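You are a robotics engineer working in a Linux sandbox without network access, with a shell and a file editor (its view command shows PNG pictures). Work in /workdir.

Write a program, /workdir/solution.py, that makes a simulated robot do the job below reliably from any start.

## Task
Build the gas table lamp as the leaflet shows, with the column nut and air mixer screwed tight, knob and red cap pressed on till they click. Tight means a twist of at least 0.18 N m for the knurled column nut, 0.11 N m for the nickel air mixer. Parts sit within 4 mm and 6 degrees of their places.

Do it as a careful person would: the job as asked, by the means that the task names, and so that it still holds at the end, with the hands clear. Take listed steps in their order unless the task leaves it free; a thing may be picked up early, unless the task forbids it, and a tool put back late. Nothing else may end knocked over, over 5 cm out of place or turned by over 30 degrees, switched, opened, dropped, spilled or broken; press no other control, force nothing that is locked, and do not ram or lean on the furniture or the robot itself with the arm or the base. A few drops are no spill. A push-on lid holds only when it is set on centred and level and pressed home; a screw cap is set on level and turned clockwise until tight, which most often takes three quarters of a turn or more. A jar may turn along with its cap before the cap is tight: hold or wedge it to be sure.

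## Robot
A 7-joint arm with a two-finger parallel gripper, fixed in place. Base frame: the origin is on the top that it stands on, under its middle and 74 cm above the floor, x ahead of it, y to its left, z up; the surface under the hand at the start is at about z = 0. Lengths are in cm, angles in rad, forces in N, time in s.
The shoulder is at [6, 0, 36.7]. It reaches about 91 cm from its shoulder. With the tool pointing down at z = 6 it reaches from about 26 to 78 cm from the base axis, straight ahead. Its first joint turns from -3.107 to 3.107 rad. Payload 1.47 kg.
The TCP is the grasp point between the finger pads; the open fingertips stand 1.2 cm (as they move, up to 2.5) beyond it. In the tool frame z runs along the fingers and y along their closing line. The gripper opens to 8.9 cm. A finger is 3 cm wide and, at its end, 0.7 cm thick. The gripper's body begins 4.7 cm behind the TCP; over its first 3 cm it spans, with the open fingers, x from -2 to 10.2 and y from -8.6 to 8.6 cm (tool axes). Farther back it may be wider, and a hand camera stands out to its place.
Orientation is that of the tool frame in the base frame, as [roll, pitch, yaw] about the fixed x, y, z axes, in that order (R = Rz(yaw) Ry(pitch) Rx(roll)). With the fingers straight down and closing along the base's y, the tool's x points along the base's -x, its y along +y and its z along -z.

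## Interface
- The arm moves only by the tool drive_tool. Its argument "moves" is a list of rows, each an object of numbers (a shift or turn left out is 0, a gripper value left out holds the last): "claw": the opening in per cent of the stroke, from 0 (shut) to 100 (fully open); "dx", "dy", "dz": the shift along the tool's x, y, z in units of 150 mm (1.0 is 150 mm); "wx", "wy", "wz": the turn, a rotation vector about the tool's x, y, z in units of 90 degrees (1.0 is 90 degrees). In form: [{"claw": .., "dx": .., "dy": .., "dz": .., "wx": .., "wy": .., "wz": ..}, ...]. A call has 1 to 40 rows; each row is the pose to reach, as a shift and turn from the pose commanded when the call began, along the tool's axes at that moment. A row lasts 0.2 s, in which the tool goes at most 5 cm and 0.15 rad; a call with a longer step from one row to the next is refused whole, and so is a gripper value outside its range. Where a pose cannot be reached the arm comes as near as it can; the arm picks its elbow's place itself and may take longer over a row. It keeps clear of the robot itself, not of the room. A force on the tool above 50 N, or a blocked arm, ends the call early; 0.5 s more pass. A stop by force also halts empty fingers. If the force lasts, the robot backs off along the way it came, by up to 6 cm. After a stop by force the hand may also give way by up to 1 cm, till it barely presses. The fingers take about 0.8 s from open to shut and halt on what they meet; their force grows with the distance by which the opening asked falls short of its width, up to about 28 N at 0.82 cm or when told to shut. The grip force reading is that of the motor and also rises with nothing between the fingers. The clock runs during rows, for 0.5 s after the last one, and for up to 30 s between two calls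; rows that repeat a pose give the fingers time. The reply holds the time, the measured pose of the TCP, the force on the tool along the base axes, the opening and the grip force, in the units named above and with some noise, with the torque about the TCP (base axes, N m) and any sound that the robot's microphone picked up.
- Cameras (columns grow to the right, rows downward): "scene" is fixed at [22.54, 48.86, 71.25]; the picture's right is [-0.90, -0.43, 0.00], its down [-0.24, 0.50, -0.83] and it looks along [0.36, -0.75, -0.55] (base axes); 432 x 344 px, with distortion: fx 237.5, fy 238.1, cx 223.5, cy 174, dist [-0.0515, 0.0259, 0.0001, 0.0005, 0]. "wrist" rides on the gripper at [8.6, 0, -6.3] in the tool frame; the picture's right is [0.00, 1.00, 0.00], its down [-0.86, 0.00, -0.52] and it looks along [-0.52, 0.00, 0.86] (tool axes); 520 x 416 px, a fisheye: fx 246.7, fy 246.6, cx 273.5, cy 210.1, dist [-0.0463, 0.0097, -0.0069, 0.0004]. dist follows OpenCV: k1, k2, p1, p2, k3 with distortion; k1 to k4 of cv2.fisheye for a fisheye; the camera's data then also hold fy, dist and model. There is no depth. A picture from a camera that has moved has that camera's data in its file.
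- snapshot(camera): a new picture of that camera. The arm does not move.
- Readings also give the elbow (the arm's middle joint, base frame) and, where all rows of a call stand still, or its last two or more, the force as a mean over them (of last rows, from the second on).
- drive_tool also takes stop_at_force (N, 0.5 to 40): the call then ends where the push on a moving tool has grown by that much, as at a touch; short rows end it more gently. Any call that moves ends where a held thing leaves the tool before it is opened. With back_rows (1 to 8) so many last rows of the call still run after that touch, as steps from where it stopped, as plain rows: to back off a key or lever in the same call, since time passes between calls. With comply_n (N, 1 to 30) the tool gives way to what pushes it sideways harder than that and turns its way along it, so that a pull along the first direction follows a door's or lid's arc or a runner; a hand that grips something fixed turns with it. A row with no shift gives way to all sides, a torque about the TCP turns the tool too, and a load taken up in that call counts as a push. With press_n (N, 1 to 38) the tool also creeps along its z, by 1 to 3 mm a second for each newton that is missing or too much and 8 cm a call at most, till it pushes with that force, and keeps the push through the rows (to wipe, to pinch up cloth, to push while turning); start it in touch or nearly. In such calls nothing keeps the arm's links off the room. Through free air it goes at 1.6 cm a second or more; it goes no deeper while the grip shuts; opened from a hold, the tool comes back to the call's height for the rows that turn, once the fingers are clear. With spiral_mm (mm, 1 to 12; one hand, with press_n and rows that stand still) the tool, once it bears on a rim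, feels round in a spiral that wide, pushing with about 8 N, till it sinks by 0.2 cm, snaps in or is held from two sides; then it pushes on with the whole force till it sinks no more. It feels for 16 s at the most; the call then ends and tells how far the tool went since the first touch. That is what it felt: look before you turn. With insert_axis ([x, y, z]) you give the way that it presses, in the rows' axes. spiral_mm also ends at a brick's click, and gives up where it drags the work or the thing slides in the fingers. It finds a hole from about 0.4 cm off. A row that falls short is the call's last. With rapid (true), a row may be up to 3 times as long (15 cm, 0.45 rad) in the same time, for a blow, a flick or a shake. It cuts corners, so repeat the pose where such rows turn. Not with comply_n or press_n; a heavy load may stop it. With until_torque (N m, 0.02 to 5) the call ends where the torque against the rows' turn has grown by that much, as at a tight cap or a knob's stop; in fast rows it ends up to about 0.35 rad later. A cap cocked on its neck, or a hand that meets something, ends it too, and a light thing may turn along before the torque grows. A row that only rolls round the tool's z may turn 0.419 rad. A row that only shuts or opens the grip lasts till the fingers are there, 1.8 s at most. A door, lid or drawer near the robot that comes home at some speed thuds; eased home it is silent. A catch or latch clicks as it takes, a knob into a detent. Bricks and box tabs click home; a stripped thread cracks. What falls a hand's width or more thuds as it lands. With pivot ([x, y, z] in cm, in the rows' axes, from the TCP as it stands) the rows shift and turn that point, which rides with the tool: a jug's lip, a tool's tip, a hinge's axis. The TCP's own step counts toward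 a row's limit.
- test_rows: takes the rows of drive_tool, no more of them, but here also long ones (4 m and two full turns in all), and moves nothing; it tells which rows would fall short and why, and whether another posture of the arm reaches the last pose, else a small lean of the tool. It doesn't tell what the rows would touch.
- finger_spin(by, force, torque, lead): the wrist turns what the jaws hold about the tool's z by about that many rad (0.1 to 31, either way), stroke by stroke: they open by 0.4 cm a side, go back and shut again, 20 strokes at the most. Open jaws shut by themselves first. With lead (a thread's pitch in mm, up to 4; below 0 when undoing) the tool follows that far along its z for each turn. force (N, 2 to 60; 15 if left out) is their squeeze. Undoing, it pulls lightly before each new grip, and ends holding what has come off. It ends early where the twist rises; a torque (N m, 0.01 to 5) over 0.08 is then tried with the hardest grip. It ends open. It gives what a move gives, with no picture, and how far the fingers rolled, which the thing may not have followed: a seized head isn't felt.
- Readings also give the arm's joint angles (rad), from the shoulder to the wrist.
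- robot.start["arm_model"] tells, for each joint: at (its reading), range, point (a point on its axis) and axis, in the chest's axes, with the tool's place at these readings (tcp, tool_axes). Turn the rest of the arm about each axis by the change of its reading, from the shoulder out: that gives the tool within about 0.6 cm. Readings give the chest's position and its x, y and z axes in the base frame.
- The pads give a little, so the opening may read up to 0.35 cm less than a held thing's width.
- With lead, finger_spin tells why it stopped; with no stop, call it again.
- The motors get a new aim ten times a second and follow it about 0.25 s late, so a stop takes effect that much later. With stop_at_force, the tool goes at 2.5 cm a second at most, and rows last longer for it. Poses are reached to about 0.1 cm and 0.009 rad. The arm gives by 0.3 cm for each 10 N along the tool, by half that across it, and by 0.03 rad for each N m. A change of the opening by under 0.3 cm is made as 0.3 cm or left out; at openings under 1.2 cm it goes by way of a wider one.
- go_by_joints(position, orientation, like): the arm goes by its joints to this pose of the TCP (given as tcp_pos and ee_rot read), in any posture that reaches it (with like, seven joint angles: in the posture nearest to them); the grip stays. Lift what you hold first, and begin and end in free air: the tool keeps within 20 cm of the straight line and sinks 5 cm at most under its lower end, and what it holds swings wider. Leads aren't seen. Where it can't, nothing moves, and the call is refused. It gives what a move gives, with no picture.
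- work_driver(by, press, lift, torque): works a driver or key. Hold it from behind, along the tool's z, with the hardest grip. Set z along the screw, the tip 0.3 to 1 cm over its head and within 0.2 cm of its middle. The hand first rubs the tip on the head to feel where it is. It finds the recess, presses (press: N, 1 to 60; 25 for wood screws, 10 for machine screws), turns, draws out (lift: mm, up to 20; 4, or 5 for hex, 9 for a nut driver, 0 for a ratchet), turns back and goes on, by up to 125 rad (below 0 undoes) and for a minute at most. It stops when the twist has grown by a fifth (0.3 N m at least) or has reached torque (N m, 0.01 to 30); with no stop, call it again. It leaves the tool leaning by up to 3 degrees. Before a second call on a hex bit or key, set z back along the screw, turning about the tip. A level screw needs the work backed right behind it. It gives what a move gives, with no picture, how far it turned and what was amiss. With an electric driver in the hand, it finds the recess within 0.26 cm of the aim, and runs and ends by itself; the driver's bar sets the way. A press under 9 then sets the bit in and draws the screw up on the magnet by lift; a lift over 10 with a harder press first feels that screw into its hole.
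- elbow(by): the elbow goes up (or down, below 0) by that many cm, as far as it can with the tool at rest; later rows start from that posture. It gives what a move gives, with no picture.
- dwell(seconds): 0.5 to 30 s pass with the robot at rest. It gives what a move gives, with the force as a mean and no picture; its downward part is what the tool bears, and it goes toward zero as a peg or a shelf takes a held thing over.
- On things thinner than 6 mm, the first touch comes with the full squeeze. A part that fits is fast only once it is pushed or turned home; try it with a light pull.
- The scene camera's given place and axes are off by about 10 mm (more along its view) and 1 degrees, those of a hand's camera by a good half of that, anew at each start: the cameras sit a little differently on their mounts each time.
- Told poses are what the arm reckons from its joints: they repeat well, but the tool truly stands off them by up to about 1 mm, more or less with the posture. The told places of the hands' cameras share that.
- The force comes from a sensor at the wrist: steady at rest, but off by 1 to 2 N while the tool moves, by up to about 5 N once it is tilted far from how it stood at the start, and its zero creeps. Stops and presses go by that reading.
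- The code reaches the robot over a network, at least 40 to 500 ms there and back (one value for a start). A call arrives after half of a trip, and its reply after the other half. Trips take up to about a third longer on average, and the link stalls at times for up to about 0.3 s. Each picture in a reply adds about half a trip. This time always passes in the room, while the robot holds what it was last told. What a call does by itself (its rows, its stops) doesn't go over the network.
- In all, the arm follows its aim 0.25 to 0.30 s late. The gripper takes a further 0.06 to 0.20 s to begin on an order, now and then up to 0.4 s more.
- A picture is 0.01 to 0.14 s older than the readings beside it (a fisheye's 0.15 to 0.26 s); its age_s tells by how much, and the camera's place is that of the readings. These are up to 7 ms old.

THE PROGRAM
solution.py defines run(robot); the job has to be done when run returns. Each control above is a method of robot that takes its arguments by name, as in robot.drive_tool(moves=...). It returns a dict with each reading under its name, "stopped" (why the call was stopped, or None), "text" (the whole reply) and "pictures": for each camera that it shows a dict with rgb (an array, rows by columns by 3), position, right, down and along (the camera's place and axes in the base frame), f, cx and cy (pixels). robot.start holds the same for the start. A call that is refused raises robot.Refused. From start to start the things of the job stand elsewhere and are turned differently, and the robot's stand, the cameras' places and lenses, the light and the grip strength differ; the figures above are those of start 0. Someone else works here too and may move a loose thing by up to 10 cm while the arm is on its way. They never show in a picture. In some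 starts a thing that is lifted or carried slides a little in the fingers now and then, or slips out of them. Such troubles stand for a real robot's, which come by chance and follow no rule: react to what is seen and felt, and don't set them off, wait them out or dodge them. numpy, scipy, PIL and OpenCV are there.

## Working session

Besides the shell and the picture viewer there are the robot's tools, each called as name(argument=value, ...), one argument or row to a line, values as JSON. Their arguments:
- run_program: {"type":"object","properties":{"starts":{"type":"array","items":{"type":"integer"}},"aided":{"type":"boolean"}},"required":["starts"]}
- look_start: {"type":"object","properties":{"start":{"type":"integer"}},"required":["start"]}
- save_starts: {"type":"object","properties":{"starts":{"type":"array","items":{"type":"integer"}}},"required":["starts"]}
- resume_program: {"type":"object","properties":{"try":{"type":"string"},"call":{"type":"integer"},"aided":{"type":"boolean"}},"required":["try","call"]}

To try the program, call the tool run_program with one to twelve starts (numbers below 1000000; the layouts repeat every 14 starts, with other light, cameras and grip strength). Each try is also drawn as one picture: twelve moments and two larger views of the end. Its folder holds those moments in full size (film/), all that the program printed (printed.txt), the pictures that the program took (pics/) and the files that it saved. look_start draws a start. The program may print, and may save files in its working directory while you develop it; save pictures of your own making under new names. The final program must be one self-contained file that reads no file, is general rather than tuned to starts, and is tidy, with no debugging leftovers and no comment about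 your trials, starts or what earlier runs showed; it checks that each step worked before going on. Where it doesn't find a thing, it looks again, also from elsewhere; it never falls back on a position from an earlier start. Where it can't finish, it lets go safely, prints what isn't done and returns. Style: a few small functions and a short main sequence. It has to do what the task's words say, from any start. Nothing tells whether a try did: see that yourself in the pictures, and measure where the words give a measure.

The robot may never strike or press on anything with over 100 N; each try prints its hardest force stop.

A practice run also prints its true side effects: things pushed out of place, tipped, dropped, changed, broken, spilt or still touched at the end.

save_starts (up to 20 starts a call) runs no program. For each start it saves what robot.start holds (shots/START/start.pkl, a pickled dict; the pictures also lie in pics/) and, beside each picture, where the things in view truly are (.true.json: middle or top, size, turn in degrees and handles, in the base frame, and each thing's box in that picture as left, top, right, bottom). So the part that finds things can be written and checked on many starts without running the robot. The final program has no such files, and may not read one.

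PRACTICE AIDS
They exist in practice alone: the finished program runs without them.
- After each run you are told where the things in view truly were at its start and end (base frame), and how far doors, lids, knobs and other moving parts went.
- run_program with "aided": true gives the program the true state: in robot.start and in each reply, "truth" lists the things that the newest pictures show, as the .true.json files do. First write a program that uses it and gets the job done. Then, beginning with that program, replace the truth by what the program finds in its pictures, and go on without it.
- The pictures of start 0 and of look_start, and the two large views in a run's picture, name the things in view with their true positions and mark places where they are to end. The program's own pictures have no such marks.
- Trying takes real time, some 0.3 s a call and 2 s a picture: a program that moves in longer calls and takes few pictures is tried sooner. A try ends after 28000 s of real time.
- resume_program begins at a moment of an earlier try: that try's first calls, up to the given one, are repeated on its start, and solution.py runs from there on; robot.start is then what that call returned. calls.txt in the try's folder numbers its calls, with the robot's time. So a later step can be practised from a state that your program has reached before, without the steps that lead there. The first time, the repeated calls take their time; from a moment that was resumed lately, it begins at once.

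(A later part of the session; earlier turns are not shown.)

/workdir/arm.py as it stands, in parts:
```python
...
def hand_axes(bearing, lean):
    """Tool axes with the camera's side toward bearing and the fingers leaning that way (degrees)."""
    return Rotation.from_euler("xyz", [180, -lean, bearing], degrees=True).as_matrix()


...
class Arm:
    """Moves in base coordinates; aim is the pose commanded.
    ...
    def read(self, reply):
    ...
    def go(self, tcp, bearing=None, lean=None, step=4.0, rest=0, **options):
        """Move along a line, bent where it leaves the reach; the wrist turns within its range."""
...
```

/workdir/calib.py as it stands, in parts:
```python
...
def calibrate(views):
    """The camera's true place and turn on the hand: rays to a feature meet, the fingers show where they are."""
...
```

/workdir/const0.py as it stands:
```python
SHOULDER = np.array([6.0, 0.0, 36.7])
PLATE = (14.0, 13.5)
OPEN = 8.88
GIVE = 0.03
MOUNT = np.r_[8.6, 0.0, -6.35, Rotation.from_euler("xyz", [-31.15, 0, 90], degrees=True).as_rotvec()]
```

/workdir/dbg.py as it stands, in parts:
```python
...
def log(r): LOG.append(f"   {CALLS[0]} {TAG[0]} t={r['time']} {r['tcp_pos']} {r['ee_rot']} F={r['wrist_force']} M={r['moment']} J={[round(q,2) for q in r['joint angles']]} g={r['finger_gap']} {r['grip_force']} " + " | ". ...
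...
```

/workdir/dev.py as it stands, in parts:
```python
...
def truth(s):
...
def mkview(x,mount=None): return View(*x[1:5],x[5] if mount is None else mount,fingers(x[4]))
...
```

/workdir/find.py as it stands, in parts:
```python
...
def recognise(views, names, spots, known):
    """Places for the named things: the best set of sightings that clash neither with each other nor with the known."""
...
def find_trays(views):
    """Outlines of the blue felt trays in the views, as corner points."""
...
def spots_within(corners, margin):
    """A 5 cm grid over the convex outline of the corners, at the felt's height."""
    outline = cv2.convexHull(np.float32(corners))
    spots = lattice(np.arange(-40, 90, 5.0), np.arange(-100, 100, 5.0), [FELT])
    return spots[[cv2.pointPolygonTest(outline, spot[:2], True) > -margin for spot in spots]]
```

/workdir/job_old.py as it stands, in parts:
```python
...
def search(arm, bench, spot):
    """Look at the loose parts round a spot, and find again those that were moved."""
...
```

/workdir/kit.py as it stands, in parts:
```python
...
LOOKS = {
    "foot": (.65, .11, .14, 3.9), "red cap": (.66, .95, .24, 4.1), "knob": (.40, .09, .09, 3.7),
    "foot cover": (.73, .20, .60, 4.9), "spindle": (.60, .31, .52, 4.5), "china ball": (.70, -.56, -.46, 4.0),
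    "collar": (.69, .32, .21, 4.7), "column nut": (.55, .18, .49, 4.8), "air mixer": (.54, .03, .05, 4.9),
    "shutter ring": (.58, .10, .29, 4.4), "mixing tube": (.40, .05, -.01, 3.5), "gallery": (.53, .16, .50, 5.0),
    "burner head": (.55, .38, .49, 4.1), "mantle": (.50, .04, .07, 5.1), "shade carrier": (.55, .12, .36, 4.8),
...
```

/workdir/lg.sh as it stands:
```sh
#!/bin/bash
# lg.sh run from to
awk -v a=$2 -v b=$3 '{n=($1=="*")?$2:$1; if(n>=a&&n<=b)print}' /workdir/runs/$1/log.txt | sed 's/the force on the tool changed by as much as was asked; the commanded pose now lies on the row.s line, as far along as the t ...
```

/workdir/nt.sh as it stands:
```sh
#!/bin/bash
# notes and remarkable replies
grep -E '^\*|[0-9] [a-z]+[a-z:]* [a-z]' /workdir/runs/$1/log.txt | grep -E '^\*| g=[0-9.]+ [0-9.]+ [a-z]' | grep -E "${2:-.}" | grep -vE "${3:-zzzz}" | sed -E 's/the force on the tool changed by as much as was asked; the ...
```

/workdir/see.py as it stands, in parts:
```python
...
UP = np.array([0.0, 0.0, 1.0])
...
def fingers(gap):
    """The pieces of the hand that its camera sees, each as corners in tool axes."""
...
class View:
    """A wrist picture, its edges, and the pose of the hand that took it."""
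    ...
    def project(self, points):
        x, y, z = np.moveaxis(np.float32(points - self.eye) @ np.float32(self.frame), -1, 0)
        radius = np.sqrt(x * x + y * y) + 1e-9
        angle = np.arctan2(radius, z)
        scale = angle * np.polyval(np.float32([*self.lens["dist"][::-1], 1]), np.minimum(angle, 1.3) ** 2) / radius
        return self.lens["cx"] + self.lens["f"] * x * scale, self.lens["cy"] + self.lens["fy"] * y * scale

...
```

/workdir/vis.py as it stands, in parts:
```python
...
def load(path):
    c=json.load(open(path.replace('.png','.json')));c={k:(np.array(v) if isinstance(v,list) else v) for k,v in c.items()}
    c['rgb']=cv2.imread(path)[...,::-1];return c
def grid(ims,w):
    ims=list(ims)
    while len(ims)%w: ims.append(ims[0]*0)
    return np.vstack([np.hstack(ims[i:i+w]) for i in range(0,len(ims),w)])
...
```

run_program(
  starts=[3,1,7,10,11,12],
  aided=true,
)

```text
start 3: the program did not end by itself; ended at 47 s after 24 calls; force stops 0; side effects: none; picture: runs/015_start3/film.png
truly, at the start (base frame, cm): table lamp foot middle [34.4, -38.5, 5.1], turned -82.0 degrees; brass foot cover middle [19.8, -21.5, 1.6], turned -93.0 degrees; bronze spindle middle [20.5, -53.1, 1.9], turned -93.0 degrees; blue china ball middle [34.1, -61.1, 2.4], turned -93.0 degrees; copper collar middle [20.1, -59.7, 1.4], turned -93.0 degrees; air shutter ring middle [27.1, -60.1, 1.7], turned -93.0 degrees; blued mixing tube middle [40.4, -74.0, 3.3], turned -93.0 degrees; pierced gallery middle [29.8, -22.1, 1.8], turned -93.0 degrees; bronze burner head middle [26.7, -66.7, 1.9], turned -93.0 degrees; white lamp mantle middle [33.4, -73.7, 3.4], turned -93.0 degrees; shade carrier middle [23.0, -7.4, 1.5], turned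 -93.0 degrees; glass chimney middle [41.7, -62.9, 5.9], turned -93.0 degrees; green glass shade middle [38.2, -8.3, 4.3], turned -93.0 degrees; nickel shade crown middle [39.8, -22.7, 1.5], turned -93.0 degrees; copper smoke cowl middle [37.9, -54.1, 2.5], turned -93.0 degrees; knurled column nut middle [19.7, -66.3, 2.2], turned -93.0 degrees
truly, at the end (base frame, cm): table lamp foot middle [34.4, -38.5, 5.1], turned -82.0 degrees; brass foot cover middle [19.8, -21.5, 1.6], turned -93.0 degrees; bronze spindle middle [20.5, -53.1, 1.9], turned -93.0 degrees; blue china ball middle [34.1, -61.1, 2.4], turned -93.0 degrees; copper collar middle [20.1, -59.7, 1.4], turned -93.0 degrees; air shutter ring middle [27.1, -60.1, 1.7], turned -93.0 degrees; blued mixing tube middle [40.4, -74.0, 3.3], turned -93.0 degrees; pierced gallery middle [29.8, -22.1, 1.8], turned -93.0 degrees; bronze burner head middle [26.7, -66.7, 1.9], turned -93.0 degrees; white lamp mantle middle [33.4, -73.7, 3.4], turned -93.0 degrees; shade carrier middle [23.0, -7.4, 1.5], turned -93.0 degrees; glass chimney middle [41.7, -62.9, 5.9], turned -93.0 degrees; green glass shade middle [38.2, -8.3, 4.3], turned -93.0 degrees; nickel shade crown middle [39.8, -22.7, 1.5], turned -93.0 degrees; copper smoke cowl middle [37.9, -54.1, 2.5], turned -93.0 degrees; knurled column nut middle [19.7, -66.3, 2.2], turned -93.0 degrees

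start 1: the program ran to its end; ended at 1080 s after 478 calls; force stops 1, the hardest at 54 N; side effects: none; picture: runs/015_start1/film.png
truly, at the start (base frame, cm): table lamp foot middle [33.4, -39.5, 5.1], turned -97.0 degrees; brass foot cover middle [20.6, -21.7, 1.6], turned -90.0 degrees; bronze spindle middle [20.8, -54.7, 1.9], turned -89.0 degrees; blue china ball middle [35.1, -61.5, 2.4], turned -89.0 degrees; copper collar middle [21.0, -61.3, 1.4], turned -89.0 degrees; air shutter ring middle [28.0, -61.1, 1.7], turned -89.0 degrees; blued mixing tube middle [42.3, -74.0, 3.3], turned -89.0 degrees; pierced gallery middle [30.6, -21.8, 1.8], turned -90.0 degrees; bronze burner head middle [28.1, -67.7, 1.9], turned -89.0 degrees; white lamp mantle middle [35.3, -74.1, 3.4], turned -89.0 degrees; shade carrier middle [23.1, -7.4, 1.5], turned -90.0 degrees; glass chimney middle [42.7, -62.8, 5.9], turned -89.0 degrees; green glass shade middle [38.3, -7.5, 4.3], turned -90.0 degrees; nickel shade crown middle [40.6, -21.8, 1.5], turned -90.0 degrees; copper smoke cowl middle [38.3, -54.3, 2.5], turned -89.0 degrees; knurled column nut middle [21.1, -67.9, 2.2], turned -89.0 degrees
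truly, at the end (base frame, cm): table lamp foot middle [33.4, -39.5, 5.1], turned -97.0 degrees; brass foot cover middle [33.6, -38.1, 2.3], turned -87.0 degrees; blue china ball middle [33.5, -38.1, 6.5], turned 31.0 degrees; white lamp mantle middle [33.5, -38.1, 19.1], turned -145.0 degrees; shade carrier middle [33.5, -38.2, 15.6], turned -101.0 degrees; glass chimney middle [33.5, -38.1, 20.1], turned -83.0 degrees; green glass shade middle [33.6, -38.2, 18.7], turned -131.0 degrees; nickel shade crown middle [33.6, -38.2, 21.8], turned -112.0 degrees; copper smoke cowl middle [33.6, -38.1, 25.9], turned -84.0 degrees; black gas knob middle [32.8, -44.3, 3.2], turned -59.0 degrees; gas table lamp leaflet middle [57.0, -39.0, 13.3], turned -90.0 degrees

start 7: the program ran to its end; ended at 223 s after 128 calls; force stops 1, the hardest at 50 N; side effects: none; picture: runs/015_start7/film.png
truly, at the start (base frame, cm): table lamp foot middle [34.3, -39.3, 5.1], turned -84.0 degrees; brass foot cover middle [20.5, -21.6, 1.6], turned -90.0 degrees; bronze spindle middle [21.3, -54.0, 1.9], turned -90.0 degrees; blue china ball middle [35.4, -61.2, 2.4], turned -90.0 degrees; copper collar middle [21.3, -60.6, 1.4], turned -90.0 degrees; air shutter ring middle [28.3, -60.6, 1.7], turned -90.0 degrees; blued mixing tube middle [42.3, -73.8, 3.3], turned -90.0 degrees; pierced gallery middle [30.5, -21.6, 1.8], turned -90.0 degrees; bronze burner head middle [28.3, -67.2, 1.9], turned -90.0 degrees; white lamp mantle middle [35.3, -73.8, 3.4], turned -90.0 degrees; shade carrier middle [23.0, -7.3, 1.5], turned -90.0 degrees; glass chimney middle [43.0, -62.6, 5.9], turned -90.0 degrees; green glass shade middle [38.2, -7.4, 4.3], turned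 -90.0 degrees; nickel shade crown middle [40.5, -21.7, 1.5], turned -90.0 degrees; copper smoke cowl middle [38.8, -54.0, 2.5], turned -90.0 degrees; knurled column nut middle [21.3, -67.2, 2.2], turned -90.0 degrees
truly, at the end (base frame, cm): table lamp foot middle [34.3, -39.3, 5.1], turned -84.0 degrees; brass foot cover middle [23.5, -22.1, 1.6], turned -93.0 degrees; bronze spindle middle [21.3, -54.0, 1.9], turned -90.0 degrees; blue china ball middle [35.4, -61.2, 2.4], turned -90.0 degrees; copper collar middle [21.3, -60.6, 1.4], turned -90.0 degrees; air shutter ring middle [28.3, -60.6, 1.7], turned -90.0 degrees; blued mixing tube middle [42.3, -73.8, 3.3], turned -90.0 degrees; pierced gallery middle [30.5, -21.6, 1.8], turned -90.0 degrees; bronze burner head middle [28.3, -67.2, 1.9], turned -90.0 degrees; white lamp mantle middle [35.3, -73.8, 3.4], turned -90.0 degrees; shade carrier middle [23.0, -7.3, 1.5], turned -90.0 degrees; glass chimney middle [43.0, -62.6, 5.9], turned -90.0 degrees; green glass shade middle [38.2, -7.4, 4.3], turned -90.0 degrees; nickel shade crown middle [40.5, -21.7, 1.5], turned -90.0 degrees; copper smoke cowl middle [38.8, -54.0, 2.5], turned -90.0 degrees; knurled column nut middle [21.3, -67.2, 2.2], turned -90.0 degrees
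foot cover: the arm fell short (None)
foot cover: the arm fell short (None)
foot cover: the arm fell short (None)
foot cover: the arm fell short (None)
foot cover: the arm fell short (None)
foot cover: the arm fell short (None)
Stopped: the foot cover could not be fitted. Not done: foot cover, spindle, china ball, collar, column nut, air mixer, shutter ring, mixing tube, gallery, burner head, mantle, shade carrier, chimney, shade, shade crown, smoke cowl.

start 10: the program ran to its end; ended at 1126 s after 501 calls; force stops 0; side effects: none; picture: runs/015_start10/film.png
truly, at the start (base frame, cm): table lamp foot middle [30.3, -39.2, 5.1], turned -88.0 degrees; brass foot cover middle [20.3, -22.2, 1.6], turned -91.0 degrees; bronze spindle middle [20.6, -54.0, 1.9], turned -92.0 degrees; blue china ball middle [34.5, -61.6, 2.4], turned -92.0 degrees; copper collar middle [20.4, -60.6, 1.4], turned -92.0 degrees; air shutter ring middle [27.4, -60.8, 1.7], turned -92.0 degrees; blued mixing tube middle [41.0, -74.4, 3.3], turned -92.0 degrees; pierced gallery middle [30.3, -22.4, 1.8], turned -91.0 degrees; bronze burner head middle [27.2, -67.4, 1.9], turned -92.0 degrees; white lamp mantle middle [34.0, -74.2, 3.4], turned -92.0 degrees; shade carrier middle [23.0, -7.9, 1.5], turned -91.0 degrees; glass chimney middle [42.0, -63.3, 5.9], turned -92.0 degrees; green glass shade middle [38.2, -8.2, 4.3], turned -91.0 degrees; nickel shade crown middle [40.3, -22.6, 1.5], turned -91.0 degrees; copper smoke cowl middle [38.1, -54.5, 2.5], turned -92.0 degrees; knurled column nut middle [20.2, -67.2, 2.2], turned -92.0 degrees
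truly, at the end (base frame, cm): table lamp foot middle [30.3, -39.2, 5.1], turned -88.0 degrees; white lamp mantle middle [30.2, -37.8, 19.1], turned -150.0 degrees; shade carrier middle [30.1, -37.7, 15.6], turned -113.0 degrees; glass chimney middle [30.1, -37.8, 20.1], turned -89.0 degrees; green glass shade middle [30.2, -37.7, 18.7], turned -134.0 degrees; nickel shade crown middle [30.2, -37.7, 21.8], turned -95.0 degrees; copper smoke cowl middle [30.2, -37.8, 25.9], turned -90.0 degrees; black gas knob middle [30.4, -44.0, 3.2], turned -73.0 degrees; gas table lamp leaflet middle [57.1, -38.0, 13.3], turned -90.0 degrees

start 11: the program ran to its end; ended at 1251 s after 481 calls; force stops 1, the hardest at 50 N; side effects: none; picture: runs/015_start11/film.png
truly, at the start (base frame, cm): table lamp foot middle [30.6, -38.4, 5.1], turned -87.0 degrees; brass foot cover middle [21.1, -21.5, 1.6], turned -90.0 degrees; bronze spindle middle [20.9, -54.5, 1.9], turned -92.0 degrees; blue china ball middle [34.8, -62.1, 2.4], turned -92.0 degrees; copper collar middle [20.7, -61.1, 1.4], turned -92.0 degrees; air shutter ring middle [27.7, -61.3, 1.7], turned -92.0 degrees; blued mixing tube middle [41.3, -74.9, 3.3], turned -92.0 degrees; pierced gallery middle [31.1, -21.4, 1.8], turned -90.0 degrees; bronze burner head middle [27.5, -67.9, 1.9], turned -92.0 degrees; white lamp mantle middle [34.3, -74.7, 3.4], turned -92.0 degrees; shade carrier middle [23.5, -7.2, 1.5], turned -90.0 degrees; glass chimney middle [42.3, -63.7, 5.9], turned -92.0 degrees; green glass shade middle [38.7, -7.1, 4.3], turned -90.0 degrees; nickel shade crown middle [41.1, -21.4, 1.5], turned -90.0 degrees; copper smoke cowl middle [38.4, -55.0, 2.5],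 turned -92.0 degrees; knurled column nut middle [20.5, -67.7, 2.2], turned -92.0 degrees
truly, at the end (base frame, cm): table lamp foot middle [30.6, -38.4, 5.1], turned -87.0 degrees; brass foot cover middle [30.5, -37.0, 2.3], turned -89.0 degrees; shade carrier middle [30.6, -36.9, 15.6], turned -114.0 degrees; glass chimney middle [30.6, -37.0, 20.1], turned -88.0 degrees; green glass shade middle [30.6, -37.0, 18.7], turned -134.0 degrees; nickel shade crown middle [30.6, -37.0, 21.8], turned -95.0 degrees; copper smoke cowl middle [30.7, -37.0, 25.9], turned -89.0 degrees; black gas knob middle [30.8, -43.2, 3.2], turned -73.0 degrees; gas table lamp leaflet middle [57.3, -38.1, 13.3], turned -91.0 degrees

start 12: the program ran to its end; ended at 21 s after 12 calls; force stops 0; side effects: none; picture: runs/015_start12/film.png
truly, at the start (base frame, cm): table lamp foot middle [32.4, -39.2, 5.1], turned -93.0 degrees; brass foot cover middle [20.7, -23.8, 1.6], turned -91.0 degrees; bronze spindle middle [21.3, -54.0, 1.9], turned -90.0 degrees; blue china ball middle [35.4, -61.2, 2.4], turned -90.0 degrees; copper collar middle [21.3, -60.6, 1.4], turned -90.0 degrees; air shutter ring middle [28.3, -60.6, 1.7], turned -90.0 degrees; blued mixing tube middle [42.3, -73.8, 3.3], turned -90.0 degrees; pierced gallery middle [30.7, -23.9, 1.8], turned -91.0 degrees; bronze burner head middle [28.3, -67.2, 1.9], turned -90.0 degrees; white lamp mantle middle [35.3, -73.8, 3.4], turned -90.0 degrees; shade carrier middle [23.3, -9.5, 1.5], turned -91.0 degrees; glass chimney middle [43.0, -62.6, 5.9], turned -90.0 degrees; green glass shade middle [38.5, -9.7, 4.3], turned -91.0 degrees; nickel shade crown middle [40.7, -24.1, 1.5], turned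 -91.0 degrees; copper smoke cowl middle [38.8, -54.0, 2.5], turned -90.0 degrees; knurled column nut middle [21.3, -67.2, 2.2], turned -90.0 degrees
truly, at the end (base frame, cm): table lamp foot middle [32.4, -39.2, 5.1], turned -93.0 degrees; brass foot cover middle [20.7, -23.8, 1.6], turned -91.0 degrees; bronze spindle middle [21.3, -54.0, 1.9], turned -90.0 degrees; blue china ball middle [35.4, -61.2, 2.4], turned -90.0 degrees; copper collar middle [21.3, -60.6, 1.4], turned -90.0 degrees; air shutter ring middle [28.3, -60.6, 1.7], turned -90.0 degrees; blued mixing tube middle [42.3, -73.8, 3.3], turned -90.0 degrees; pierced gallery middle [30.7, -23.9, 1.8], turned -91.0 degrees; bronze burner head middle [28.3, -67.2, 1.9], turned -90.0 degrees; white lamp mantle middle [35.3, -73.8, 3.4], turned -90.0 degrees; shade carrier middle [23.3, -9.5, 1.5], turned -91.0 degrees; glass chimney middle [43.0, -62.6, 5.9], turned -90.0 degrees; green glass shade middle [38.5, -9.7, 4.3], turned -91.0 degrees; nickel shade crown middle [40.7, -24.1, 1.5], turned -91.0 degrees; copper smoke cowl middle [38.8, -54.0, 2.5], turned -90.0 degrees; knurled column nut middle [21.3, -67.2, 2.2], turned -90.0 degrees
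Stopped: row 9 steps farther than a row can; nothing moved. Not done: red cap, knob, foot cover, spindle, china ball, collar, column nut, air mixer, shutter ring, mixing tube, gallery, burner head, mantle, shade carrier, chimney, shade, shade crown, smoke cowl.
```

```bash
cd /workdir; free -m; cat /sys/fs/cgroup/memory.max /sys/fs/cgroup/memory.events 2>/dev/null; ls runs/015_start3; cat runs/015_start3/printed.txt | tail; tail -3 runs/015_start3/calls.txt | cut -c1-200; ./lg.sh 015_start12 0 12 200 | sed -E 's/ F=.* J=/ J=/'; ./lg.sh 015_start7 104 116 260 | sed -E 's/ F=.* J=/ J=/'
```

```text
               total        used        free      shared  buff/cache   available
Mem:            3984         256        3815          13          73        3728
Swap:              0           0           0
calls.txt
film
film.png
pics
printed.txt
solution.py
22 42.1 s snapshot
23 46.5 s drive_tool
24 46.6 s snapshot
 0 t=0.0 [5.96 -50.51 36.84] [3.142 0.0 -3.14] J=[-1.54 0.1 -0.04 1.81 0.0 1.24 1.56] g=8.87 0.2 
 1 t=3.6 [5.89 -41.06 36.72] [3.136 -0.175 -1.569] J=[-1.44 -0.36 -0.12 2.33 -0.06 0.99 0.04] g=8.87 0.1 
 3 t=6.6 [29.47 -33.6 36.75] [-3.14 -0.175 -0.958] J=[-1.12 -0.36 0.14 2.33 0.07 1.0 -0.06] g=8.87 0.0 
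 5 t=10.6 [-17.62 -33.56 36.67] [3.14 -0.171 -2.182] J=[-1.81 -0.37 -0.33 2.33 -0.15 1.01 0.12] g=8.87 0.1 
 7 t=15.5 [44.55 -14.0 36.76] [3.138 -0.176 -0.351] J=[-1.29 -0.54 0.8 2.31 0.46 1.09 -0.37] g=8.87 0.1 
 10 t=18.1 [44.52 -14.07 38.76] [3.138 -0.176 -0.351] J=[-1.29 -0.55 0.77 2.26 0.45 1.14 -0.36] g=8.87 0.1 
 11 t=19.6 [44.51 -13.99 23.0] [3.14 -0.175 -0.351] J=[-1.4 -0.3 1.07 2.55 0.47 0.61 -0.34] g=8.87 0.1 
 12 t=20.5 [44.53 -14.0 23.04] [3.138 -0.176 -0.351] J=[-1.4 -0.31 1.07 2.55 0.47 0.61 -0.34] g=8.87 0.1 
 104 foot cover:pick t=191.5 [34.88 -43.99 15.99] [-3.14 -0.004 -0.991] J=[-0.68 0.44 -0.33 2.01 0.21 0.72 -0.14] g=8.88 0.0 
 105 foot cover:pick t=194.4 [19.15 -18.4 15.92] [3.14 0.004 -0.983] J=[-0.72 -0.56 -0.33 3.08 -0.3 0.62 0.23] g=8.88 0.1 
 107 foot cover:pick t=196.8 [20.5 -21.63 15.94] [3.14 0.004 -0.983] J=[-0.68 -0.4 -0.36 2.97 -0.26 0.57 0.18] g=7.0 0.1 
 108 foot cover:pick t=198.7 [20.44 -21.6 6.93] [3.14 0.0 -0.983] J=[-0.66 0.12 -0.22 2.96 0.34 0.07 -0.23] g=7.0 0.1 
* 109 foot cover:pick doubt foot cover 0.99 foot cover 0.99 gallery 1.04 shade carrier 1.08 foot cover 0.02
* 109 foot cover:pick grip 0.00 0 room 1.54
 110 foot cover:pick t=201.1 [20.43 -21.5 16.0] [3.14 -0.002 -0.983] J=[-0.65 -0.41 -0.41 2.97 -0.3 0.57 0.21] g=8.88 0.1 
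 111 foot cover:pick t=202.6 [19.21 -18.43 16.03] [3.14 0.0 -0.983] J=[-0.69 -0.57 -0.37 3.08 -0.34 0.63 0.25] g=8.88 0.2 
 113 foot cover:pick t=205.2 [25.97 -10.47 16.04] [-3.138 0.0 -0.974] J=[-0.39 -0.56 -0.14 3.09 -0.13 0.61 0.57] g=8.88 0.0 
 115 foot cover:pick t=208.4 [9.23 -22.39 16.02] [-3.136 0.0 -0.974] J=[-1.01 -0.61 -0.59 3.06 -0.53 0.68 -0.11] g=8.88 0.1 
* 116 foot cover:pick there foot cover -0.04 foot cover -0.06 foot cover 0.07
```

```bash
cd /workdir && for s in 1 10 11; do echo == $s; ./nt.sh 015_start$s 'OFF|TROUBLE|doubt|search|since|unwound|lamp \[' zzz 220 | head -30; done
```

```text
== 1
* 20 unwound [-2.196 0.431 1.272 2.175 -0.243 1.007 -2.049] [-0.998 0.058 -0.003 2.098 0.213 1.168 -2.377]
== 10
* 29 red cap:pick doubt red cap 1.25 red cap 1.25 knob 0.97 china ball 0.85 collar 1.05 column nut 1.20 shutter ring 1.05 mixing tube 1.18 burner head 0.79 mantle 1.09 red cap 0.06
* 43 red cap:pick search [('red cap' array([27.1 -73.9 0.9]) array([30.08 -68.05 0.9 ]))] [('red cap' 0.68)]
* 261 shutter ring:pick unwound [0.136 0.377 -1.152 2.286 0.508 0.764 2.175] [-0.937 0.038 -0.059 2.25 0.005 0.855 2.543]
* 311 gallery:pick unwound [-2.194 0.157 1.196 2.276 -0.201 0.815 -1.086] [-1.054 -0.042 0.042 2.21 0.002 0.962 -1.234]
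* 453 shade crown:pick unwound [0.026 -0.08 -1.007 2.18 -0.077 1.0 0.056] [-0.956 -0.094 -0.042 2.065 0.003 1.166 -0.003]
== 11
* 16 unwound [-2.126 0.354 1.127 2.206 -0.794 0.731 1.342] [-0.871 0.049 -0.162 2.189 -0.265 0.731 0.96]
```

```bash
cd /workdir && dmesg 2>/dev/null | tail -3 | cut -c1-200; ./lg.sh 015_start7 117 128 400 | sed -E 's/ F=.* J=/ J=/'; cat > t1.py <<'E'
exec(open('dev.py').read())
S=pickle.load(open(f'runs/015_start12/shots.pkl','rb'))
V=[mkview(x) for x in S]
for n in range(1,5): print([ (t.mean(0),np.linalg.norm(t[1]-t[0]).round(),np.linalg.norm(t[2]-t[1]).round()) for t in find_trays(V[:n])])
cv2.imwrite('v/a.png',grid([v.rgb[...,::-1] for v in V],2))
E
python3 t1.py; python3 -c "
import pickle
for s in range(14): d=pickle.load(open(f'/workdir/shots/{s}/start.pkl','rb')); print(s,d['tcp_pos'],d['ee_rot'][2],end='; ')"
```

```text
 117 foot cover:pick t=210.2 [9.25 -22.45 16.13] [-3.138 0.0 -0.976] J=[-1.01 -0.62 -0.59 3.06 -0.53 0.68 -0.11] g=8.88 0.1 out of reach approached as far as the arm can: row 1 (row 1: the arm would meet the robot's body; short by 2.9 cm and 0.0 rad)
* 117 foot cover:pick TROUBLE the arm fell short (None)
 118 foot cover:stock t=211.5 [9.25 -22.44 16.12] [-3.138 0.0 -0.974] J=[-1.01 -0.61 -0.59 3.06 -0.53 0.68 -0.11] g=7.0 0.1 
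 119 foot cover:stock t=212.6 [9.25 -22.44 16.12] [-3.138 0.0 -0.974] J=[-1.01 -0.61 -0.59 3.06 -0.53 0.68 -0.11] g=7.0 0.0 out of reach approached as far as the arm can: row 1 (row 1: the arm would meet the robot's body; short by 0.7 cm and 0.0 rad)
* 119 foot cover:stock TROUBLE the arm fell short (None)
 120 foot cover:stock t=213.7 [9.25 -22.44 16.12] [-3.138 0.0 -0.974] J=[-1.01 -0.61 -0.59 3.06 -0.53 0.68 -0.11] g=7.0 0.1 
 121 foot cover:stock t=214.9 [9.25 -22.44 16.12] [-3.138 0.0 -0.974] J=[-1.01 -0.61 -0.59 3.06 -0.53 0.68 -0.11] g=7.0 0.1 out of reach approached as far as the arm can: row 1 (row 1: the arm would meet the robot's body; short by 0.7 cm and 0.0 rad)
* 121 foot cover:stock TROUBLE the arm fell short (None)
 122 foot cover:stock t=216.0 [9.25 -22.44 16.12] [-3.138 0.0 -0.974] J=[-1.01 -0.61 -0.59 3.06 -0.53 0.68 -0.11] g=7.0 0.0 
 123 foot cover:stock t=217.1 [9.25 -22.44 16.12] [-3.138 0.0 -0.974] J=[-1.01 -0.61 -0.59 3.06 -0.53 0.68 -0.11] g=7.0 0.1 out of reach approached as far as the arm can: row 1 (row 1: the arm would meet the robot's body; short by 0.7 cm and 0.0 rad)
* 123 foot cover:stock TROUBLE the arm fell short (None)
 124 foot cover:stock t=218.2 [9.25 -22.44 16.12] [-3.138 0.0 -0.974] J=[-1.01 -0.61 -0.59 3.06 -0.53 0.68 -0.11] g=7.0 0.0 
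 125 foot cover:stock t=219.5 [9.25 -22.44 16.12] [-3.138 0.0 -0.974] J=[-1.01 -0.61 -0.59 3.06 -0.53 0.68 -0.11] g=7.0 0.0 out of reach approached as far as the arm can: row 1 (row 1: the arm would meet the robot's body; short by 0.7 cm and 0.0 rad)
* 125 foot cover:stock TROUBLE the arm fell short (None)
 126 foot cover:stock t=220.6 [9.25 -22.44 16.12] [-3.138 0.0 -0.974] J=[-1.01 -0.61 -0.59 3.06 -0.53 0.68 -0.11] g=7.0 0.1 
 127 foot cover:stock t=221.7 [9.25 -22.44 16.12] [-3.138 0.0 -0.974] J=[-1.01 -0.61 -0.59 3.06 -0.53 0.68 -0.11] g=7.0 0.1 out of reach approached as far as the arm can: row 1 (row 1: the arm would meet the robot's body; short by 0.7 cm and 0.0 rad)
* 127 foot cover:stock TROUBLE the arm fell short (None)
 128 foot cover:stock t=222.8 [9.25 -22.44 16.12] [-3.138 0.0 -0.974] J=[-1.01 -0.61 -0.59 3.06 -0.53 0.68 -0.11] g=7.0 0.0 out of reach approached as far as the arm can: row 1 (row 1: the arm would meet the robot's body; short by 0.7 cm and 0.0 rad)
[]
[]
[]
[]
0 [34.35, -29.17, 35.29] 3.141; 1 [30.41, -41.32, 33.5] -3.141; 2 [-4.96, -35.47, 37.9] 3.141; 3 [28.81, -29.4, 35.62] -3.14; 4 [9.8, -43.59, 32.82] -3.141; 5 [-8.45, -51.33, 29.81] 3.142; 6 [39.42, -31.48, 33.91] -3.14; 7 [42.09, -19.26, 35.34] -3.14; 8 [45.2, -10.07, 31.99] -3.138; 9 [34.53, -29.55, 33.14] -3.14; 10 [31.87, -18.1, 29.16] -3.14; 11 [-2.84, -40.3, 37.52] 3.141; 12 [5.96, -50.51, 36.84] -3.14; 13 [-0.61, -42.43, 32.41] -3.14; 
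```

View /workdir/v/a.png

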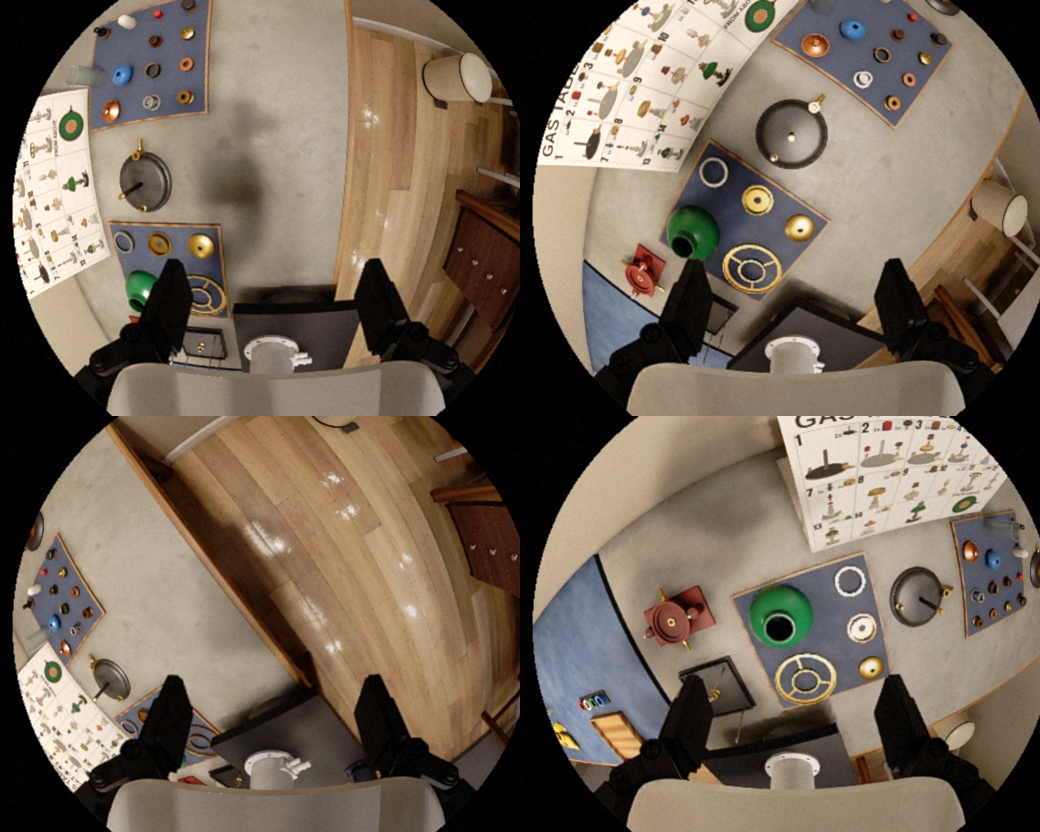

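```bash
cd /workdir && cat > t1.py <<'E'
exec(open('dev.py').read())
for f in sorted(glob.glob('runs/01[2-5]*/shots.pkl')):
    S=pickle.load(open(f,'rb'))
    if not S or S[0][0]: continue
    s=int(f.split('start')[1].split('/')[0]); T=truth(s)
    for x in S[1:2]:
        v=mkview(x); im=cv2.blur(v.rgb,(3,3)); out=[]
        for a,b in (('collar','burner head'),('foot cover','gallery')):
            u,w=v.project(((T[a]+T[b])/2)[None]); out.append(im[int(np.clip(w[0],0,415)),int(np.clip(u[0],0,519))].astype(float))
        m=v.free[::2,::2]>0; med=np.median(np.log((im[m][:,2]+3.)/(im[m][:,0]+3.)))
        print(f[5:17],out,[round(float(np.log((o[2]+3)/(o[0]+3))),2) for o in out],round(med,2))
E
python3 t1.py
```

```text
012_start0/s [array([ 85.,  94., 112.]), array([72., 77., 86.])] [0.27, 0.17] -0.15
012_start2/s [array([111., 125., 154.]), array([48., 56., 77.])] [0.32, 0.45] -0.06
012_start9/s [array([73., 65., 60.]), array([124., 111.,  99.])] [-0.19, -0.22] -0.15
013_start1/s [array([103., 112., 128.]), array([130., 132., 142.])] [0.21, 0.09] -0.18
013_start3/s [array([ 97., 106., 118.]), array([112., 117., 129.])] [0.19, 0.14] -0.15
013_start4/s [array([ 98., 108., 133.]), array([101., 108., 129.])] [0.3, 0.24] -0.08
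013_start9/s [array([68., 61., 55.]), array([113., 106., 101.])] [-0.2, -0.11] -0.15
014_start1/s [array([100., 109., 125.]), array([130., 132., 143.])] [0.22, 0.09] -0.18
014_start3/s [array([ 97., 107., 121.]), array([114., 120., 129.])] [0.22, 0.12] -0.15
014_start4/s [array([100., 109., 134.]), array([101., 109., 130.])] [0.29, 0.25] -0.08
014_start9/s [array([67., 60., 55.]), array([134., 121., 107.])] [-0.19, -0.22] -0.15
015_start1/s [array([101., 109., 125.]), array([130., 131., 142.])] [0.21, 0.09] -0.18
015_start10/ [array([69., 68., 68.]), array([ 99., 105., 115.])] [-0.01, 0.15] -0.12
015_start11/ [array([ 93., 102., 117.]), array([61., 68., 84.])] [0.22, 0.31] -0.14
015_start12/ [array([ 89.,  91., 105.]), array([100.,  99., 110.])] [0.16, 0.09] -0.21
015_start7/s [array([ 79.,  90., 113.]), array([8., 7., 6.])] [0.35, -0.2] -0.07
```

```bash
cd /workdir && ( cat see.py const0.py dbg.py arm.py; cat <<'E'
def run(robot):
    arm=Arm(robot)
    def show(t): print(t, arm.tcp, np.array(arm.joints))
    ang=Rotation.from_matrix(hand_axes(-56,0)).as_euler('xyz').tolist()
    for pos,like in (([9.25,-23.5,16.1],[-1.01,-0.62,-0.59,3.06,-0.53,0.68,-0.11]),([33,-38,22],[0.27,0.13,-1.37,2.34,0.19,0.78,0]),([33,-38,16],[0.136,0.377,-1.152,2.286,0.508,0.764,0]),([30.5,-21.7,28],[1.32,0.8,-2.17,2.55,0.68,1.22,-0.58])):
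        try: arm.read(robot.go_by_joints(position=pos,orientation=ang,like=like)); show('at')
        except robot.Refused as e: print(e); continue
        for k in range(2):
            try:
                r=robot.elbow(by=15); arm.read(r); show('elbow'); print(r['time'], r['elbow'], [l for l in r['text'].split('\n') if l.split(':')[0] not in r])
            except robot.Refused as e: print(e)
        print(arm.go(arm.aim+10*UP)); show('up')
E
) > solution.py
```

```text
(no output)
```

run_program(
  starts=[7],
  aided=true,
)

```text
start 7: the program ran to its end; ended at 27 s after 16 calls; force stops 0; side effects: none; picture: runs/016_start7/film.png
truly, at the start (base frame, cm): table lamp foot middle [34.3, -39.3, 5.1], turned -84.0 degrees; brass foot cover middle [20.5, -21.6, 1.6], turned -90.0 degrees; bronze spindle middle [21.3, -54.0, 1.9], turned -90.0 degrees; blue china ball middle [35.4, -61.2, 2.4], turned -90.0 degrees; copper collar middle [21.3, -60.6, 1.4], turned -90.0 degrees; air shutter ring middle [28.3, -60.6, 1.7], turned -90.0 degrees; blued mixing tube middle [42.3, -73.8, 3.3], turned -90.0 degrees; pierced gallery middle [30.5, -21.6, 1.8], turned -90.0 degrees; bronze burner head middle [28.3, -67.2, 1.9], turned -90.0 degrees; white lamp mantle middle [35.3, -73.8, 3.4], turned -90.0 degrees; shade carrier middle [23.0, -7.3, 1.5], turned -90.0 degrees; glass chimney middle [43.0, -62.6, 5.9], turned -90.0 degrees; green glass shade middle [38.2, -7.4, 4.3], turned -90.0 degrees; nickel shade crown middle [40.5, -21.7, 1.5], turned -90.0 degrees; copper smoke cowl middle [38.8, -54.0, 2.5], turned -90.0 degrees; knurled column nut middle [21.3, -67.2, 2.2], turned -90.0 degrees
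truly, at the end (base frame, cm): table lamp foot middle [34.3, -39.3, 5.1], turned -84.0 degrees; brass foot cover middle [20.5, -21.6, 1.6], turned -90.0 degrees; bronze spindle middle [21.3, -54.0, 1.9], turned -90.0 degrees; blue china ball middle [35.4, -61.2, 2.4], turned -90.0 degrees; copper collar middle [21.3, -60.6, 1.4], turned -90.0 degrees; air shutter ring middle [28.3, -60.6, 1.7], turned -90.0 degrees; blued mixing tube middle [42.3, -73.8, 3.3], turned -90.0 degrees; pierced gallery middle [30.5, -21.6, 1.8], turned -90.0 degrees; bronze burner head middle [28.3, -67.2, 1.9], turned -90.0 degrees; white lamp mantle middle [35.3, -73.8, 3.4], turned -90.0 degrees; shade carrier middle [23.0, -7.3, 1.5], turned -90.0 degrees; glass chimney middle [43.0, -62.6, 5.9], turned -90.0 degrees; green glass shade middle [38.2, -7.4, 4.3], turned -90.0 degrees; nickel shade crown middle [40.5, -21.7, 1.5], turned -90.0 degrees; copper smoke cowl middle [38.8, -54.0, 2.5], turned -90.0 degrees; knurled column nut middle [21.3, -67.2, 2.2], turned -90.0 degrees
at [  9.26 -23.48  16.06] [-0.99 -0.56 -0.59  3.03 -0.51  0.65 -0.12]
elbow [  9.25 -23.51  16.08] [-1.1  -0.53 -0.45  3.04 -0.38  0.62 -0.2 ]
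4.9 [-0.8, 8.51, 64.41] []
elbow [  9.26 -23.51  16.08] [-1.34 -0.5  -0.13  3.05 -0.11  0.59 -0.38]
6.2 [3.19, 9.1, 64.9] []
True
up [  9.25 -23.45  26.12] [-1.52 -0.82  0.09  2.89  0.07  1.06 -0.52]
at [ 33.02 -38.04  21.99] [ 0.08  0.27 -1.06  2.2   0.32  0.83 -0.2 ]
elbow [ 33.   -37.99  21.99] [-0.16  0.19 -0.81  2.21  0.19  0.81 -0.11]
12.3 [14.39, -5.2, 64.78] []
elbow [ 33.   -37.99  21.99] [-0.16  0.19 -0.81  2.21  0.19  0.81 -0.11]
13.3 [14.5, -5.19, 64.83] []
True
up [ 32.94 -37.91  31.98] [-0.12 -0.01 -0.84  2.07 -0.01  1.08  0.04]
at [ 33.01 -38.03  16.01] [-0.12  0.39 -0.84  2.23  0.46  0.7  -0.3 ]
elbow [ 33.01 -38.01  16.  ] [-0.26  0.34 -0.7   2.24  0.35  0.67 -0.23]
17.1 [18.22, -6.69, 62.99] []
elbow [ 33.01 -38.02  16.02] [-0.59  0.27 -0.36  2.25  0.16  0.64 -0.09]
18.4 [15.49, -8.59, 63.58] []
True
up [ 32.98 -37.94  25.96] [-0.55  0.07 -0.41  2.17  0.04  0.91 -0.  ]
at [ 30.52 -21.68  28.06] [ 1.26  0.86 -2.14  2.54  0.74  1.26 -0.38]
elbow [ 30.47 -21.69  28.01] [ 2.31  0.43 -3.04  2.6   0.05  0.98  0.21]
24.5 [1.29, 5.98, 65.51] []
elbow [ 30.47 -21.69  28.01] [ 2.31  0.44 -3.04  2.6   0.05  0.98  0.2 ]
25.6 [1.29, 5.98, 65.51] []
True
up [ 30.47 -21.67  37.99] [ 2.02  0.55 -2.82  2.37  0.17  1.31  0.08]
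```

```bash
cd /workdir && ( cat see.py const0.py dbg.py arm.py; cat <<'E'
def run(robot):
    arm=Arm(robot); first=True
    for az in (-80,-25):
      for q3 in (-0.9,-0.5,0,0.5,0.9):
        d=hand_axes(az,0)[:,0]; pos=SHOULDER*[1,1,0]+30*d+18*UP
        ang=Rotation.from_matrix(hand_axes(az,0)).as_euler('xyz').tolist()
        try: arm.read(robot.go_by_joints(position=pos.tolist(),orientation=ang,like=[float(np.radians(az)-0.7*q3),-0.35,q3,2.85,0.5*q3,0.6,-0.3*q3]))
        except robot.Refused as e: print(e); continue
        out=[]
        for turn in (-100,0,100):
          for z in (4,10,16,22,30):
            rows=[]; rs=np.r_[30,np.arange(28,18,-.5)]
            for r in rs:
                tcp=SHOULDER*[1,1,0]+r*d+z*UP; axes=hand_axes(az+turn,0)
                row=(100,*(tcp-arm.aim)@arm.aim_axes/15,*Rotation.from_matrix(arm.aim_axes.T@axes).as_rotvec()/(np.pi/2))
                rows.append(dict(zip(("claw","dx","dy","dz","wx","wy","wz"),map(float,row))))
            t=robot.test_rows(moves=rows)['text']
            if first: print(t[:300]); first=False
            m=re.search(r'rows? (\d+)',t)
            out.append(f"{rs[int(m[1])-1]-7.6:4.1f}" if m else ' ok ')
          out.append('|')
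        print(az,f"{arm.joints[2]:5.2f}",*out)
E
) > solution.py
```

```text
(no output)
```

run_program(
  starts=[7],
  aided=true,
)

```text
start 7: the program ran to its end; ended at 42 s after 160 calls; force stops 0; side effects: none; picture: runs/017_start7/film.png
truly, at the start (base frame, cm): table lamp foot middle [34.3, -39.3, 5.1], turned -84.0 degrees; brass foot cover middle [20.5, -21.6, 1.6], turned -90.0 degrees; bronze spindle middle [21.3, -54.0, 1.9], turned -90.0 degrees; blue china ball middle [35.4, -61.2, 2.4], turned -90.0 degrees; copper collar middle [21.3, -60.6, 1.4], turned -90.0 degrees; air shutter ring middle [28.3, -60.6, 1.7], turned -90.0 degrees; blued mixing tube middle [42.3, -73.8, 3.3], turned -90.0 degrees; pierced gallery middle [30.5, -21.6, 1.8], turned -90.0 degrees; bronze burner head middle [28.3, -67.2, 1.9], turned -90.0 degrees; white lamp mantle middle [35.3, -73.8, 3.4], turned -90.0 degrees; shade carrier middle [23.0, -7.3, 1.5], turned -90.0 degrees; glass chimney middle [43.0, -62.6, 5.9], turned -90.0 degrees; green glass shade middle [38.2, -7.4, 4.3], turned -90.0 degrees; nickel shade crown middle [40.5, -21.7, 1.5], turned -90.0 degrees; copper smoke cowl middle [38.8, -54.0, 2.5], turned -90.0 degrees; knurled column nut middle [21.3, -67.2, 2.2], turned -90.0 degrees
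truly, at the end (base frame, cm): table lamp foot middle [34.3, -39.3, 5.1], turned -84.0 degrees; brass foot cover middle [20.5, -21.6, 1.6], turned -90.0 degrees; bronze spindle middle [21.3, -54.0, 1.9], turned -90.0 degrees; blue china ball middle [35.4, -61.2, 2.4], turned -90.0 degrees; copper collar middle [21.3, -60.6, 1.4], turned -90.0 degrees; air shutter ring middle [28.3, -60.6, 1.7], turned -90.0 degrees; blued mixing tube middle [42.3, -73.8, 3.3], turned -90.0 degrees; pierced gallery middle [30.5, -21.6, 1.8], turned -90.0 degrees; bronze burner head middle [28.3, -67.2, 1.9], turned -90.0 degrees; white lamp mantle middle [35.3, -73.8, 3.4], turned -90.0 degrees; shade carrier middle [23.0, -7.3, 1.5], turned -90.0 degrees; glass chimney middle [43.0, -62.6, 5.9], turned -90.0 degrees; green glass shade middle [38.2, -7.4, 4.3], turned -90.0 degrees; nickel shade crown middle [40.5, -21.7, 1.5], turned -90.0 degrees; copper smoke cowl middle [38.8, -54.0, 2.5], turned -90.0 degrees; knurled column nut middle [21.3, -67.2, 2.2], turned -90.0 degrees
would fall short: row 16, 17, 18, 19, 20, 21 (row 16: the arm would meet the robot's body; short by 0.8 cm and 0.0 rad; no clear posture reaches the last pose from here)
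-80 -0.75 13.4 10.9  ok   ok   ok  |  ok   ok   ok   ok   ok  | 13.4 10.9  ok   ok   ok  |
-80 -0.45 13.9 11.4 10.9  ok   ok  |  ok   ok   ok   ok   ok  | 13.4 10.9  ok   ok   ok  |
-80 -0.03 13.9 11.4 11.9  ok   ok  |  ok   ok  11.9  ok   ok  | 13.4 10.9 10.9  ok   ok  |
-80  0.41 13.9 11.4 11.9  ok   ok  |  ok   ok  11.9  ok   ok  | 13.4 10.9 11.9  ok   ok  |
-80  0.70 13.9 11.4 11.9  ok   ok  |  ok   ok  11.9  ok   ok  | 13.4 10.9 11.9  ok   ok  |
-25 -0.74  ok   ok   ok   ok   ok  |  ok   ok   ok   ok   ok  |  ok   ok   ok   ok   ok  |
-25 -0.46  ok   ok   ok   ok   ok  |  ok   ok   ok   ok   ok  |  ok   ok   ok   ok   ok  |
-25 -0.01  ok   ok   ok   ok   ok  |  ok   ok   ok   ok   ok  |  ok   ok   ok   ok   ok  |
-25  0.47  ok  10.9  ok   ok   ok  |  ok   ok   ok   ok   ok  |  ok   ok   ok   ok   ok  |
-25  0.74  ok   ok   ok   ok   ok  |  ok   ok   ok   ok   ok  |  ok   ok   ok   ok   ok  |
```

```bash
cd /workdir && ls runs/015_start3/pics | head -40 | tr '\n' ' '; cat > t1.py <<'E'
exec(open('dev.py').read())
import resource
V=[]
told=None
for f in sorted(glob.glob('runs/015_start3/pics/*wrist.json')):
    j=json.load(open(f)); j['rgb']=cv2.imread(f[:-5]+'.png')[...,::-1].copy()
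    F=np.column_stack([j['right'],j['down'],j['along']]); axes=F@Rotation.from_rotvec(MOUNT[3:]).as_matrix().T
    V.append(View(j,np.array(j['position'])-axes@MOUNT[:3],axes,8.88,MOUNT,fingers(8.88)))
V=V[-12:]
t=time.time();tr=find_trays(V[:2]);m=calibrate(V);print(m,time.time()-t)
W=[View(v.lens,v.tcp,v.axes,v.gap,m,fingers(v.gap)) for v in V]
print(len(recognise(W,LOOKS,spots_within(np.vstack(tr),1),{})),time.time()-t,resource.getrusage(0).ru_maxrss/1e3)
E
python3 t1.py
```

```text
000_scene.json 000_scene.png 000_wrist.json 000_wrist.png 002_wrist.json 002_wrist.png 005_wrist.json 005_wrist.png 007_wrist.json 007_wrist.png 010_wrist.json 010_wrist.png 012_wrist.json 012_wrist.png 015_wrist.json 015_wrist.png 017_wrist.json 017_wrist.png 020_wrist.json 020_wrist.png 022_wrist.json 022_wrist.png 025_wrist.json 025_wrist.png 027_wrist.json 027_wrist.png 030_wrist.json 030_wrist.png [ 9.582  0.098 -6.335 -0.431 -0.427  1.524] 1.7171580791473389
19 15.43664264678955 905.52
```

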